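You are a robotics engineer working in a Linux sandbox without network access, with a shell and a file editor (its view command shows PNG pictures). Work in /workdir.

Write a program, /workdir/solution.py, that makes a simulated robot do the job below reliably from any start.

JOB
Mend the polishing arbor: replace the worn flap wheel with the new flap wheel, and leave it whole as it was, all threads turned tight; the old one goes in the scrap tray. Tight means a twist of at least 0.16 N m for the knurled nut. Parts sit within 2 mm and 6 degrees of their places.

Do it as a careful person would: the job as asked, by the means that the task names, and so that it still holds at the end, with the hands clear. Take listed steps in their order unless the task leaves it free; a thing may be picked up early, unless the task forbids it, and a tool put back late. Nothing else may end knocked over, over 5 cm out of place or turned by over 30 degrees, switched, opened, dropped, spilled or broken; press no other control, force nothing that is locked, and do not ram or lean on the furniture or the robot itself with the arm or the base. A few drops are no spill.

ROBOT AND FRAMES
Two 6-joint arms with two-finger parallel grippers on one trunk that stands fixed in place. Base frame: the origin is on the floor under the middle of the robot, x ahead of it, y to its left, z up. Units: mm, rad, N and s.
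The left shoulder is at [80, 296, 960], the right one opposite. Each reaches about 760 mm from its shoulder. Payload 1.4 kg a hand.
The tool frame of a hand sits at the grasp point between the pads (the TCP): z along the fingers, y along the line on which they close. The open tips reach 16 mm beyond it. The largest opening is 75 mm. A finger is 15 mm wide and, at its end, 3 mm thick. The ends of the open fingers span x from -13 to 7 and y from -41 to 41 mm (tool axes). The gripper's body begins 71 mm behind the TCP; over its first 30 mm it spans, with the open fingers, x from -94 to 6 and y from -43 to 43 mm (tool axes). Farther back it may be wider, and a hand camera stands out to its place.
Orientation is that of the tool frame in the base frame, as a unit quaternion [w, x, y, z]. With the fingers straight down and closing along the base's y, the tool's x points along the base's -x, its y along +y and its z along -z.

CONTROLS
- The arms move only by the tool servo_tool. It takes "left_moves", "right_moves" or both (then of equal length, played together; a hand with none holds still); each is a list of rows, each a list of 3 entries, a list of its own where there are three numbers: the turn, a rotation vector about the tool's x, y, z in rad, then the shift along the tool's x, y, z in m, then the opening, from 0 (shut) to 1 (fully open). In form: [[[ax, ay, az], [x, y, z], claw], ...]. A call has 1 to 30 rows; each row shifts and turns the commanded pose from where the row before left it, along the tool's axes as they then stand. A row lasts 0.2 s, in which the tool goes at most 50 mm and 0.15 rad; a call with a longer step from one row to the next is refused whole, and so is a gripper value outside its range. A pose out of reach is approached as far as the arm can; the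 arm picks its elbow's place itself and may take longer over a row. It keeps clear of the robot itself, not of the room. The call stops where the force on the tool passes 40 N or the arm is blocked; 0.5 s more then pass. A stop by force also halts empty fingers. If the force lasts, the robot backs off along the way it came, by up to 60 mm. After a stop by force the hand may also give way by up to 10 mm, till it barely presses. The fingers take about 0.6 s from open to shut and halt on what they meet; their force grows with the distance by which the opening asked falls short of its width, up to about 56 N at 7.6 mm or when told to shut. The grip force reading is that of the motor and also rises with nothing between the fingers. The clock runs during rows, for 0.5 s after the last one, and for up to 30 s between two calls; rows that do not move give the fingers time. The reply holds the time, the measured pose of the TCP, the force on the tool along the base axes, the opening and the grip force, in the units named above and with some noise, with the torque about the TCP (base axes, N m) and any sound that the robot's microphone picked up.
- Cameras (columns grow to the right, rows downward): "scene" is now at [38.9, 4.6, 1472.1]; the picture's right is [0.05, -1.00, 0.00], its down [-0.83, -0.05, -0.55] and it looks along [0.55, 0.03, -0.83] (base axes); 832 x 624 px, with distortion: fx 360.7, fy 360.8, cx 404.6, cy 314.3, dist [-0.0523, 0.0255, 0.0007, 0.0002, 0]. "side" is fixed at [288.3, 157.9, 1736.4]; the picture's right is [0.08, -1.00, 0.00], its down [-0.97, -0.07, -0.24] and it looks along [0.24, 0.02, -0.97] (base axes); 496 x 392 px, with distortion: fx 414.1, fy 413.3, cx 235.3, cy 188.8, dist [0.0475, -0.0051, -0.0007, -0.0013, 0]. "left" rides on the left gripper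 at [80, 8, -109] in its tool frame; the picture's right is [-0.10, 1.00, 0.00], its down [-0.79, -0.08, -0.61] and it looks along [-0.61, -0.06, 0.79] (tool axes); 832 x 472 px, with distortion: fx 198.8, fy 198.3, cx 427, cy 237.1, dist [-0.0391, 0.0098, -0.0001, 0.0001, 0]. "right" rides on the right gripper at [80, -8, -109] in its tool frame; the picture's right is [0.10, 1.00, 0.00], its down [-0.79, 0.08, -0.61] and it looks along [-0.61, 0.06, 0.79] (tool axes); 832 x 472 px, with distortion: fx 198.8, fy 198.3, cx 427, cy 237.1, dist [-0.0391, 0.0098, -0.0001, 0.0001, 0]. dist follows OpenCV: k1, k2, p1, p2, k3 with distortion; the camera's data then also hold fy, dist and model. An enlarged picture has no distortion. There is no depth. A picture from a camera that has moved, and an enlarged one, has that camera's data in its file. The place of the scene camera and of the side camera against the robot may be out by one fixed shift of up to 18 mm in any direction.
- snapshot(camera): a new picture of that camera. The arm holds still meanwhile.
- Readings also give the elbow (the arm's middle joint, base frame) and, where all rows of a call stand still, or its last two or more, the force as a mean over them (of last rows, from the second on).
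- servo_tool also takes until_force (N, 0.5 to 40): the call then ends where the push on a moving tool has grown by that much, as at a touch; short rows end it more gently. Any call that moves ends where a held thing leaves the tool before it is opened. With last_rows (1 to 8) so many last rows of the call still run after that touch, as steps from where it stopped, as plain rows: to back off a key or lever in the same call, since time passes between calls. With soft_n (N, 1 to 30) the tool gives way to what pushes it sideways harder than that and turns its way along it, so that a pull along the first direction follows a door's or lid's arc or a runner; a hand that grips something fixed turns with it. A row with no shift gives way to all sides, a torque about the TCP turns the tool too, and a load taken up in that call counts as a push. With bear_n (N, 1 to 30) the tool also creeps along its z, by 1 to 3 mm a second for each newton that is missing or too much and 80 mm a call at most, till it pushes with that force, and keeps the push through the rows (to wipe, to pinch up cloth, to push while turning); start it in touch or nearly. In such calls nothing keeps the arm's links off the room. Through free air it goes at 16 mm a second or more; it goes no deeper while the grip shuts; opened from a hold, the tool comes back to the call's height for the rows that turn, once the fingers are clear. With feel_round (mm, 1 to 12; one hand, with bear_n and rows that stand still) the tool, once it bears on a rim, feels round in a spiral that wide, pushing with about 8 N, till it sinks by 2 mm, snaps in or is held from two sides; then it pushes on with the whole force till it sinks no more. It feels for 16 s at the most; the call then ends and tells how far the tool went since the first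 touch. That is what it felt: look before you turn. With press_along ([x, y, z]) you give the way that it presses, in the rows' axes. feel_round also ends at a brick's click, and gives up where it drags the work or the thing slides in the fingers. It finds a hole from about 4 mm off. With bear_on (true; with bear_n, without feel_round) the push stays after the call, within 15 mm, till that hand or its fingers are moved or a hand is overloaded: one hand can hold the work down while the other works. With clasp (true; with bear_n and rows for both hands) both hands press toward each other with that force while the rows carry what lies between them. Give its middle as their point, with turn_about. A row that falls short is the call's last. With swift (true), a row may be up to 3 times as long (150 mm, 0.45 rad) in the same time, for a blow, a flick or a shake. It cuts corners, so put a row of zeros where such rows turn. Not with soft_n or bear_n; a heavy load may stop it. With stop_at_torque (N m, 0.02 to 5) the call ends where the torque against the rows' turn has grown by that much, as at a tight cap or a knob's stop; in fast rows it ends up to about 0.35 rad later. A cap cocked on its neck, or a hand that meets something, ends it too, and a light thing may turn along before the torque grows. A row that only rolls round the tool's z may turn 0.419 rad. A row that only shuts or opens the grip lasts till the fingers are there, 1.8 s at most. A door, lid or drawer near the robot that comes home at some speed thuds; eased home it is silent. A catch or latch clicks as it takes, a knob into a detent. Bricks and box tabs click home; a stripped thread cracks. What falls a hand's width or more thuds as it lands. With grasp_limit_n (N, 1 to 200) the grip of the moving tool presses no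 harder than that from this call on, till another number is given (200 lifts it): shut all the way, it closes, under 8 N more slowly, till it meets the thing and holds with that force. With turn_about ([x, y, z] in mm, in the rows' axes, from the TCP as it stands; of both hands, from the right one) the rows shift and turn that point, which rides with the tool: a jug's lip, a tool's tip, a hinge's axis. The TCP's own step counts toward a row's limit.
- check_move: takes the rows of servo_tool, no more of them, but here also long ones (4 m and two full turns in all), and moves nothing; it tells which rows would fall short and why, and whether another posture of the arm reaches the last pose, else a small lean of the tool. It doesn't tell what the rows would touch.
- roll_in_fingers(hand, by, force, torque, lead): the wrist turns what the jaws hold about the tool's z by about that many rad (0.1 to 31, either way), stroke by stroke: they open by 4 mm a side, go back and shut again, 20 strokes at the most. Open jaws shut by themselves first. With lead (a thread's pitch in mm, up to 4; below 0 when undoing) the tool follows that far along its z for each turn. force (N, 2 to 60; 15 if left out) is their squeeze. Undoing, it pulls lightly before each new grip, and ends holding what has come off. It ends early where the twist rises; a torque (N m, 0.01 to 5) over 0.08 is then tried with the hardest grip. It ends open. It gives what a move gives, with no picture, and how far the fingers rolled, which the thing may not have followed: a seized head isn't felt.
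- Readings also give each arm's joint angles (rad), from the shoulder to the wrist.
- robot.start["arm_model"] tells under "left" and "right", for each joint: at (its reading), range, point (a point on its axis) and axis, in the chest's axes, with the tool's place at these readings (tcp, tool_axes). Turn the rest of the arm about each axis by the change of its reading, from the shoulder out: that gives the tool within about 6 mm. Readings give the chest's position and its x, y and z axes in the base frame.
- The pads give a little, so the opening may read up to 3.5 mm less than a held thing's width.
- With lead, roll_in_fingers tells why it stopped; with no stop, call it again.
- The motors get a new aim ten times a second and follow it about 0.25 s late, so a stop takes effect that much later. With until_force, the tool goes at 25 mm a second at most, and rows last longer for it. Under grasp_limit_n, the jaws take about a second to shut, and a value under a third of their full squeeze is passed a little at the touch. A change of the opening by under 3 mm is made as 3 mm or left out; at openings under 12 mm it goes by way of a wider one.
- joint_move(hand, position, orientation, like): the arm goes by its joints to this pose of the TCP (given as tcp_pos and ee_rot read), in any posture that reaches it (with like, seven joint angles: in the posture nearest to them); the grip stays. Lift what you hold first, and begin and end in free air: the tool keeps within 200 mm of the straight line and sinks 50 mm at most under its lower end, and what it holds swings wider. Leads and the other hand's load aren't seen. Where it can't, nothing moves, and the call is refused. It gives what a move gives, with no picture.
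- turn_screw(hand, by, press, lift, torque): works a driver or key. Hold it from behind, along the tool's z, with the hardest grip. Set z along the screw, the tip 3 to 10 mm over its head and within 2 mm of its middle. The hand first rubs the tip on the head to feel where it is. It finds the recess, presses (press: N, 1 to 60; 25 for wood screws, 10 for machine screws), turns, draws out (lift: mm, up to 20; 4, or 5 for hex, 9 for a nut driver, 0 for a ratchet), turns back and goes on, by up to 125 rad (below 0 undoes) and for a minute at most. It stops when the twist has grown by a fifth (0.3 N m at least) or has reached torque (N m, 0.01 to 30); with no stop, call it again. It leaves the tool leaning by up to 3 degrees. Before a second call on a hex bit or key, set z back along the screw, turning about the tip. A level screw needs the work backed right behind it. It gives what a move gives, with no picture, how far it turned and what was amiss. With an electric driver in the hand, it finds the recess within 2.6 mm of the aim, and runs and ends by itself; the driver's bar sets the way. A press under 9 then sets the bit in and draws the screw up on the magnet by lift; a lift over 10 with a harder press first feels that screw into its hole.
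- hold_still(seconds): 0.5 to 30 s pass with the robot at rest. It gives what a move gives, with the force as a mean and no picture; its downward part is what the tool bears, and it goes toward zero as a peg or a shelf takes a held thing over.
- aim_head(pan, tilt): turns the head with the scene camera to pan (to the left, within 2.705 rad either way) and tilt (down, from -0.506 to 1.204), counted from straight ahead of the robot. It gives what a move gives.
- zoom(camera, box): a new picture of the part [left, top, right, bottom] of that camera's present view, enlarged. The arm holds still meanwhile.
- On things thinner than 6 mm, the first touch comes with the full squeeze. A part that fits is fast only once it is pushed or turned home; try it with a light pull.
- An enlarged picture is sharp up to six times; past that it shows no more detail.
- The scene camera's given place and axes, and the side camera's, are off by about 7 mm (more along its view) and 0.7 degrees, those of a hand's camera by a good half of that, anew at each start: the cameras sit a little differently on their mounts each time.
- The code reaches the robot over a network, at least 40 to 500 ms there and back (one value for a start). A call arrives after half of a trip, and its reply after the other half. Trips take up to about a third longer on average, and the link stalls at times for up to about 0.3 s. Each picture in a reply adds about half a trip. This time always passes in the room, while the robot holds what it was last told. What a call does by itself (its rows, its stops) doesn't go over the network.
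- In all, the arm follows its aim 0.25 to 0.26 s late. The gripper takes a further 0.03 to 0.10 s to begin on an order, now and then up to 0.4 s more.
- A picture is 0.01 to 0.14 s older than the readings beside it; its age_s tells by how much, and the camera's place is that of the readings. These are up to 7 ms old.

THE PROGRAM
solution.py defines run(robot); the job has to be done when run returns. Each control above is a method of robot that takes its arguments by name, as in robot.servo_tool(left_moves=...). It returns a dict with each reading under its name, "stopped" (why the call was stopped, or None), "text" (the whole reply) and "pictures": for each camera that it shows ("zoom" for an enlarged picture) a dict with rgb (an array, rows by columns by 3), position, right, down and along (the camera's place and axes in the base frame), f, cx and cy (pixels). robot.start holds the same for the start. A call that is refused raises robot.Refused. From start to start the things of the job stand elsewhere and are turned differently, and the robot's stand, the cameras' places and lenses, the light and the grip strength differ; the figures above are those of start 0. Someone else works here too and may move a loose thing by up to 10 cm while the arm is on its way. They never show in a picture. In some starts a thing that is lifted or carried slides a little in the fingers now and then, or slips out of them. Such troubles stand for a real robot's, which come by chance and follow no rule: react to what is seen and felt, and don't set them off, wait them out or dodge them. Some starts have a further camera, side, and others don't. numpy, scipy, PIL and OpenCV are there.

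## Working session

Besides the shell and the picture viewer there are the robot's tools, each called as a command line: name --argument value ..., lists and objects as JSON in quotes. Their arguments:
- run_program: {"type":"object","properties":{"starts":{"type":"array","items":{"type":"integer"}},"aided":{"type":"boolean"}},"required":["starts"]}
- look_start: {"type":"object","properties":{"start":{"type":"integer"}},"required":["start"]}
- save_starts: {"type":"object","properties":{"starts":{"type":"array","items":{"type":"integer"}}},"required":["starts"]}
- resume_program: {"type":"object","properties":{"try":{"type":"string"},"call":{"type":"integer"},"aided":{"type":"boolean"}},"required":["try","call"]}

Start 0 reads:
t: 0.0
left_tcp_pos: [307.6, 245.9, 1002.1]
left_ee_rot: [0.001, 0.0, 1.0, -0.004]
left_ft_force: [0.8, -0.3, -0.1]
left_moment: [0.0, -0.04, 0.02]
left_width: 75.0
left_gripper_force: 0.1
left_joint angles: [0.18, 0.093, 0.0, 1.641, 1.405, 1.564, 0.18]
left_elbow: [104.0, 292.0, 1223.2]
right_tcp_pos: [268.4, -46.4, 1002.4]
right_ee_rot: [-0.001, -0.003, 1.0, 0.004]
right_ft_force: [0.3, -1.5, 0.6]
right_moment: [0.01, 0.0, -0.02]
right_width: 75.0
right_gripper_force: 0.2
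right_joint angles: [0.785, 0.335, 0.0, 1.342, 1.461, 1.566, 0.78]
right_elbow: [135.9, -223.9, 1209.1]
chest position: [0.1, 0.0, 960.1]
chest axes: [[1.0, 0.0004, 0.0], [-0.0004, 1.0, 0.0], [0.0, 0.0, 1.0]]
head pan, tilt: [0.054, 0.984]
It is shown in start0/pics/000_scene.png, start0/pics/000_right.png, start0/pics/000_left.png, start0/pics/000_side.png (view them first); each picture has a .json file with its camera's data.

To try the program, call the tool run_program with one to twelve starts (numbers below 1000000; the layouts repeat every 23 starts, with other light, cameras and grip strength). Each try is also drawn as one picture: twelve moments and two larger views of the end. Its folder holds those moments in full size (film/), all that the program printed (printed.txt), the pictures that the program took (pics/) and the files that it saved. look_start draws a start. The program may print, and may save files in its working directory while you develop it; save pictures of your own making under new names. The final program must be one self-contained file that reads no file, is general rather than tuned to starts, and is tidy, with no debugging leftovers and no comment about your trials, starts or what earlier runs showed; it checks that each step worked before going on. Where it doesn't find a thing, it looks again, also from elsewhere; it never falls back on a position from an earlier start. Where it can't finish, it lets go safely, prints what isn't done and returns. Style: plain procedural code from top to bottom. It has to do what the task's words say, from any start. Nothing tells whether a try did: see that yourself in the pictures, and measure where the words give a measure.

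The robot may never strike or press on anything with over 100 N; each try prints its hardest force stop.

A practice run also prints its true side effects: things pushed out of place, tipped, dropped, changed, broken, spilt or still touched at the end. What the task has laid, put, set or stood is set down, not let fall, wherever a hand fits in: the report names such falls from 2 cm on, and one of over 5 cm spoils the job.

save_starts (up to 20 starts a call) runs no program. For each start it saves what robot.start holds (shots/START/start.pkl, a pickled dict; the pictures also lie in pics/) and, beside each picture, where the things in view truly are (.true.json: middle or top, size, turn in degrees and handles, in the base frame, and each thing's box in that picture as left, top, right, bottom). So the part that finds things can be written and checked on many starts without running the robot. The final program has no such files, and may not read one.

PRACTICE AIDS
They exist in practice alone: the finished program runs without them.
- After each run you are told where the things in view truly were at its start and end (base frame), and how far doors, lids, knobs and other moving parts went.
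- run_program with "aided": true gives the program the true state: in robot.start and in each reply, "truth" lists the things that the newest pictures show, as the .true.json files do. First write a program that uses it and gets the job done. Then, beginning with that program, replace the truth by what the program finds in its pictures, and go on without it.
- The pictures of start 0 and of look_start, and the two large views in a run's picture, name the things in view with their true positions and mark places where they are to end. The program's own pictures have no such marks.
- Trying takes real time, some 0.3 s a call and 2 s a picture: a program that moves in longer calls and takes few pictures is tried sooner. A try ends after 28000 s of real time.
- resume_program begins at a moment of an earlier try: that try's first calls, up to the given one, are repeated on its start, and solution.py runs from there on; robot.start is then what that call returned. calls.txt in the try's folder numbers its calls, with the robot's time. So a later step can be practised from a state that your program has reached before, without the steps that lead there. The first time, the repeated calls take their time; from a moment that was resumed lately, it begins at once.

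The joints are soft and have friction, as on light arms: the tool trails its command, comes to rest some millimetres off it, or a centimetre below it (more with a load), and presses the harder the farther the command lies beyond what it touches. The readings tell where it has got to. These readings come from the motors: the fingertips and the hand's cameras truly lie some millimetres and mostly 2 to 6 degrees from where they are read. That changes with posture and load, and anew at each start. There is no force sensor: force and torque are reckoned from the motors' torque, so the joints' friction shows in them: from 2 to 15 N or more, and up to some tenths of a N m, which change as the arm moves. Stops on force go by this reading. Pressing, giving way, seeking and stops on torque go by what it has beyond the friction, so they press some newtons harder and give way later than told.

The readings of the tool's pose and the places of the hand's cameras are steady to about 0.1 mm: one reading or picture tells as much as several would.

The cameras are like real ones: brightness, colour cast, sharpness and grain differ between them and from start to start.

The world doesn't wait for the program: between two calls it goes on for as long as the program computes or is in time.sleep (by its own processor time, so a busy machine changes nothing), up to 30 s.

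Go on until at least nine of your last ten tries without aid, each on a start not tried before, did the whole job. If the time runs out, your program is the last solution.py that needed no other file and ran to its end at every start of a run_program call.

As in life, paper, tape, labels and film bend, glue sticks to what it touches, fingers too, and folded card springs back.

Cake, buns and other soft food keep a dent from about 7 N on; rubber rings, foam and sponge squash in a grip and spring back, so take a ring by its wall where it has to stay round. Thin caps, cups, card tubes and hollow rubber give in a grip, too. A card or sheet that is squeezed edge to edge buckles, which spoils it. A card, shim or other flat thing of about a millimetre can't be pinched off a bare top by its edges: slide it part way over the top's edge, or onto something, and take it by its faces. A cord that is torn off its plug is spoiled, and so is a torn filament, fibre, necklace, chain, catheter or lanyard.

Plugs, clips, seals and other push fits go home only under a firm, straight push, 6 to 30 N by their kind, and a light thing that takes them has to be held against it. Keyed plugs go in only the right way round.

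```bash
cd /workdir; ls -laR . | head -50; cat start0/pics/*.json | head -100; nproc; python3 -V
```

```text
.:
total 16
drwxr-xr-x  4 agent agent 4096 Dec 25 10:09 .
drwxr-xr-x 22 root  root  4096 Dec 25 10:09 ..
drwxr-xr-x  2 agent agent 4096 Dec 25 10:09 pics
drwxr-xr-x  3 agent agent 4096 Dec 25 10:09 start0

./pics:
total 8
drwxr-xr-x 2 agent agent 4096 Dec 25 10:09 .
drwxr-xr-x 4 agent agent 4096 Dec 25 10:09 ..

./start0:
total 12
drwxr-xr-x 3 agent agent 4096 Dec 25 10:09 .
drwxr-xr-x 4 agent agent 4096 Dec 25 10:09 ..
drwxr-xr-x 2 agent agent 4096 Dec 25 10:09 pics

./start0/pics:
total 2080
drwxr-xr-x 2 agent agent   4096 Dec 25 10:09 .
drwxr-xr-x 3 agent agent   4096 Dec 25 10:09 ..
-rw-r--r-- 1 agent agent    276 Jan  1  1970 000_left.json
-rw-r--r-- 1 agent agent 595678 Jan  1  1970 000_left.png
-rw-r--r-- 1 agent agent    274 Jan  1  1970 000_right.json
-rw-r--r-- 1 agent agent 558767 Jan  1  1970 000_right.png
-rw-r--r-- 1 agent agent    268 Jan  1  1970 000_scene.json
-rw-r--r-- 1 agent agent 644364 Jan  1  1970 000_scene.png
-rw-r--r-- 1 agent agent    274 Jan  1  1970 000_side.json
-rw-r--r-- 1 agent agent 298155 Jan  1  1970 000_side.png
{"position": [227.1, 254.1, 1110.8], "right": [0.0981, 0.9952, -0.008], "down": [0.7849, -0.0724, 0.6154], "along": [0.6118, -0.0666, -0.7882], "f": 198.8, "cx": 427.0, "cy": 237.1, "fy": 198.3, "dist": [-0.0391, 0.0098, -0.0001, 0.0001, 0], "model": "radial", "age_s": 0.099}{"position": [189.1, -55.7, 1112.2], "right": [-0.1025, 0.9947, 0.0067], "down": [0.7869, 0.077, 0.6123], "along": [0.6086, 0.0681, -0.7906], "f": 198.8, "cx": 427.0, "cy": 237.1, "fy": 198.3, "dist": [-0.0391, 0.0098, -0.0001, 0.0001, 0], "model": "radial", "age_s": 0.082}{"position": [38.9, 4.6, 1472.1], "right": [0.0547, -0.9985, 0.0], "down":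 [-0.8321, -0.0456, -0.5528], "along": [0.552, 0.0302, -0.8333], "f": 360.7, "cx": 404.6, "cy": 314.3, "fy": 360.8, "dist": [-0.0523, 0.0255, 0.0007, 0.0002, 0], "model": "radial", "age_s": 0.1}{"position": [288.3, 157.9, 1736.4], "right": [0.0753, -0.9972, 0.0], "down": [-0.9687, -0.0732, -0.2371], "along": [0.2364, 0.0179, -0.9715], "f": 414.1, "cx": 235.3, "cy": 188.8, "fy": 413.3, "dist": [0.0475, -0.0051, -0.0007, -0.0013, 0], "model": "radial", "age_s": 0.1}2
Python 3.13.15
```

View /workdir/start0/pics/000_scene.png

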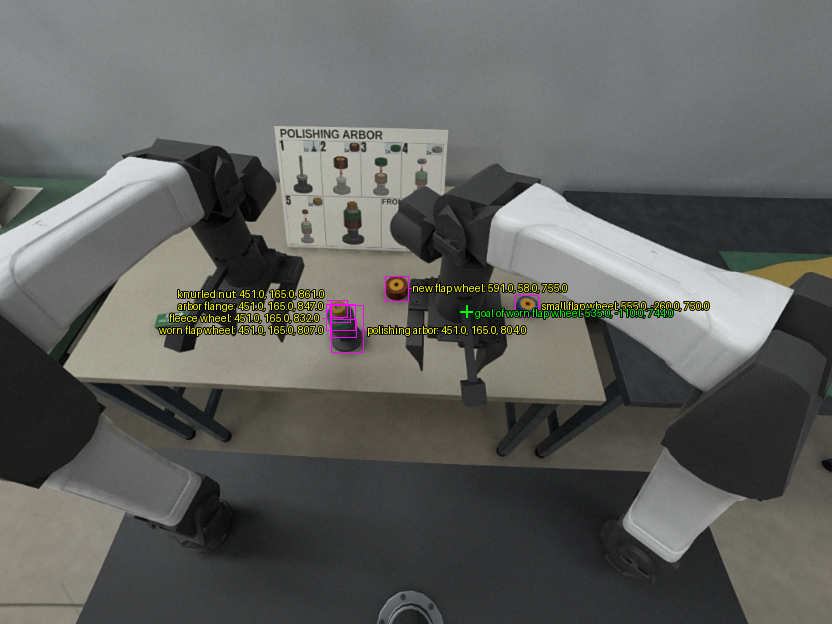

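View /workdir/start0/pics/000_right.png

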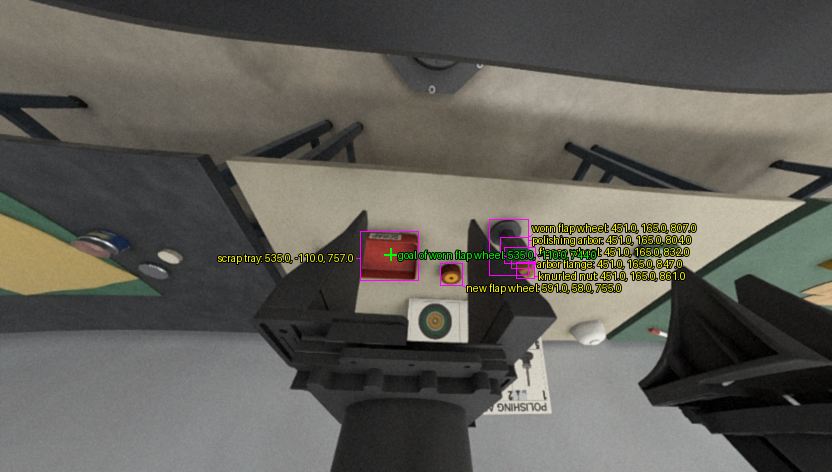

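View /workdir/start0/pics/000_left.png

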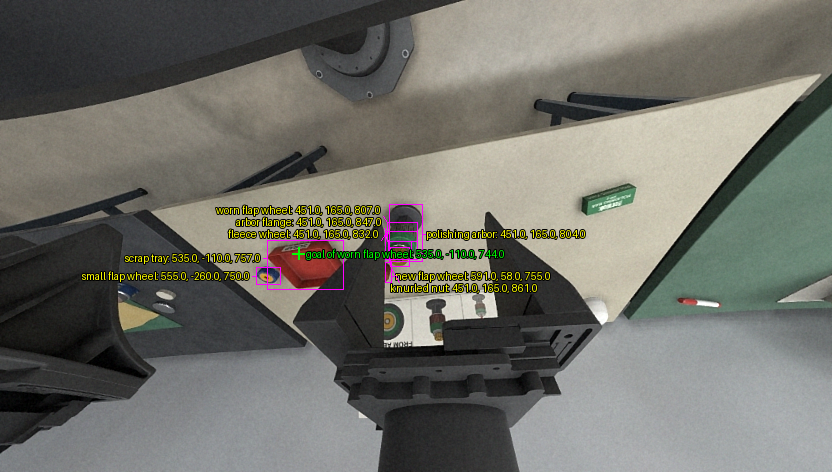

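View /workdir/start0/pics/000_side.png

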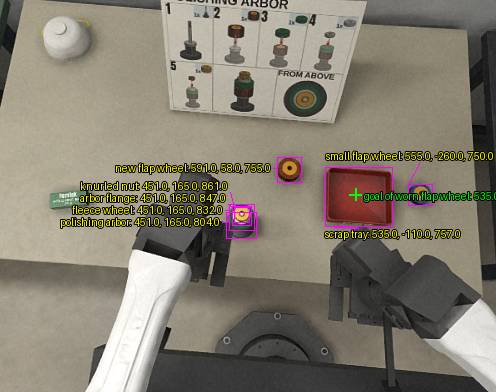

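save_starts --starts '[0,1,2,3,4,5,6,7,8,9,10,11,12,13,14,15,16,17,18,19]'

```text
shots/0: start.pkl, pics/000_scene.true.json, pics/000_right.true.json, pics/000_left.true.json, pics/000_side.true.json
shots/1: start.pkl, pics/000_scene.true.json, pics/000_right.true.json, pics/000_left.true.json, pics/000_side.true.json
shots/2: start.pkl, pics/000_scene.true.json, pics/000_right.true.json, pics/000_left.true.json, pics/000_side.true.json
shots/3: start.pkl, pics/000_scene.true.json, pics/000_right.true.json, pics/000_left.true.json, pics/000_side.true.json
shots/4: start.pkl, pics/000_scene.true.json, pics/000_right.true.json, pics/000_left.true.json, pics/000_side.true.json
shots/5: start.pkl, pics/000_scene.true.json, pics/000_right.true.json, pics/000_left.true.json, pics/000_side.true.json
shots/6: start.pkl, pics/000_scene.true.json, pics/000_right.true.json, pics/000_left.true.json, pics/000_side.true.json
shots/7: start.pkl, pics/000_scene.true.json, pics/000_right.true.json, pics/000_left.true.json, pics/000_side.true.json
shots/8: start.pkl, pics/000_scene.true.json, pics/000_right.true.json, pics/000_left.true.json, pics/000_side.true.json
shots/9: start.pkl, pics/000_scene.true.json, pics/000_right.true.json, pics/000_left.true.json, pics/000_side.true.json
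shots/10: start.pkl, pics/000_scene.true.json, pics/000_right.true.json, pics/000_left.true.json, pics/000_side.true.json
shots/11: start.pkl, pics/000_scene.true.json, pics/000_right.true.json, pics/000_left.true.json, pics/000_side.true.json
shots/12: start.pkl, pics/000_scene.true.json, pics/000_right.true.json, pics/000_left.true.json, pics/000_side.true.json
shots/13: start.pkl, pics/000_scene.true.json, pics/000_right.true.json, pics/000_left.true.json, pics/000_side.true.json
shots/14: start.pkl, pics/000_scene.true.json, pics/000_right.true.json, pics/000_left.true.json, pics/000_side.true.json
shots/15: start.pkl, pics/000_scene.true.json, pics/000_right.true.json, pics/000_left.true.json, pics/000_side.true.json
shots/16: start.pkl, pics/000_scene.true.json, pics/000_right.true.json, pics/000_left.true.json, pics/000_side.true.json
shots/17: start.pkl, pics/000_scene.true.json, pics/000_right.true.json, pics/000_left.true.json, pics/000_side.true.json
shots/18: start.pkl, pics/000_scene.true.json, pics/000_right.true.json, pics/000_left.true.json, pics/000_side.true.json
shots/19: start.pkl, pics/000_scene.true.json, pics/000_right.true.json, pics/000_left.true.json, pics/000_side.true.json
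```

```bash
cd /workdir; ls -R shots | head -40; cat shots/0/pics/*scene*.true.json
```

```text
shots:
0
1
10
11
12
13
14
15
16
17
18
19
2
3
4
5
6
7
8
9

shots/0:
pics
start.pkl

shots/0/pics:
000_left.json
000_left.png
000_left.true.json
000_right.json
000_right.png
000_right.true.json
000_scene.json
000_scene.png
000_scene.true.json
000_side.json
000_side.png
000_side.true.json

{"time_s": 0.0, "things": [{"name": "polishing arbor", "centre": [451.0, 165.0, 804.0], "size": [72.0, 72.0, 127.0], "yaw": -92.0, "tilt": 0, "foot_top_z": [740.0, 867.0], "box": [331, 305, 363, 352]}, {"name": "new flap wheel", "centre": [591.0, 58.0, 755.0], "size": [56.0, 56.0, 30.0], "yaw": 146.0, "tilt": 0, "foot_top_z": [740.0, 770.0], "box": [385, 276, 408, 301]}, {"name": "fleece wheel", "centre": [451.0, 165.0, 832.0], "size": [56.0, 56.0, 20.0], "yaw": -92.0, "tilt": 0, "foot_top_z": [822.0, 842.0], "box": [326, 304, 355, 330]}, {"name": "arbor flange", "centre": [451.0, 165.0, 847.0], "size": [40.0, 40.0, 11.0], "yaw": -92.0, "tilt": 0, "foot_top_z": [842.0, 853.0], "box": [330, 305, 350, 322]}, {"name": "knurled nut", "centre": [451.0, 165.0, 861.0], "size": [30.0, 30.0, 16.0], "yaw": -92.0, "tilt": 0, "foot_top_z": [853.0, 869.0], "box": [331, 300, 347, 317]}, {"name": "worn flap wheel", "centre": [451.0, 165.0, 807.0], "size": [56.0, 56.0, 30.0], "yaw": -92.0, "tilt": 0, "foot_top_z": [792.0, 822.0], "box": [330, 319, 356, 337]}, {"name": "scrap tray", "top": [535.0, -110.0, 744.0], "size": [144.0, 124.0], "yaw": -90.0}, {"name": "scrap tray", "centre": [535.0, -110.0, 757.0], "size": [150.0, 130.0, 35.0], "yaw": -90.0, "tilt": 0, "foot_top_z": [740.0, 775.0]}, {"name": "small flap wheel", "centre": [555.0, -260.0, 750.0], "size": [50.0, 50.0, 20.0], "yaw": -103.0, "tilt": 0, "foot_top_z":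 [740.0, 760.0], "box": [515, 295, 538, 317]}]}
```

save_starts --starts '[20,21,22,23,24,25,46,47]'

```text
shots/20: start.pkl, pics/000_scene.true.json, pics/000_right.true.json, pics/000_left.true.json, pics/000_side.true.json
shots/21: start.pkl, pics/000_scene.true.json, pics/000_right.true.json, pics/000_left.true.json, pics/000_side.true.json
shots/22: start.pkl, pics/000_scene.true.json, pics/000_right.true.json, pics/000_left.true.json, pics/000_side.true.json
shots/23: start.pkl, pics/000_scene.true.json, pics/000_right.true.json, pics/000_left.true.json, pics/000_side.true.json
shots/24: start.pkl, pics/000_scene.true.json, pics/000_right.true.json, pics/000_left.true.json, pics/000_side.true.json
shots/25: start.pkl, pics/000_scene.true.json, pics/000_right.true.json, pics/000_left.true.json, pics/000_side.true.json
shots/46: start.pkl, pics/000_scene.true.json, pics/000_right.true.json, pics/000_left.true.json, pics/000_side.true.json
shots/47: start.pkl, pics/000_scene.true.json, pics/000_right.true.json, pics/000_left.true.json, pics/000_side.true.json
```

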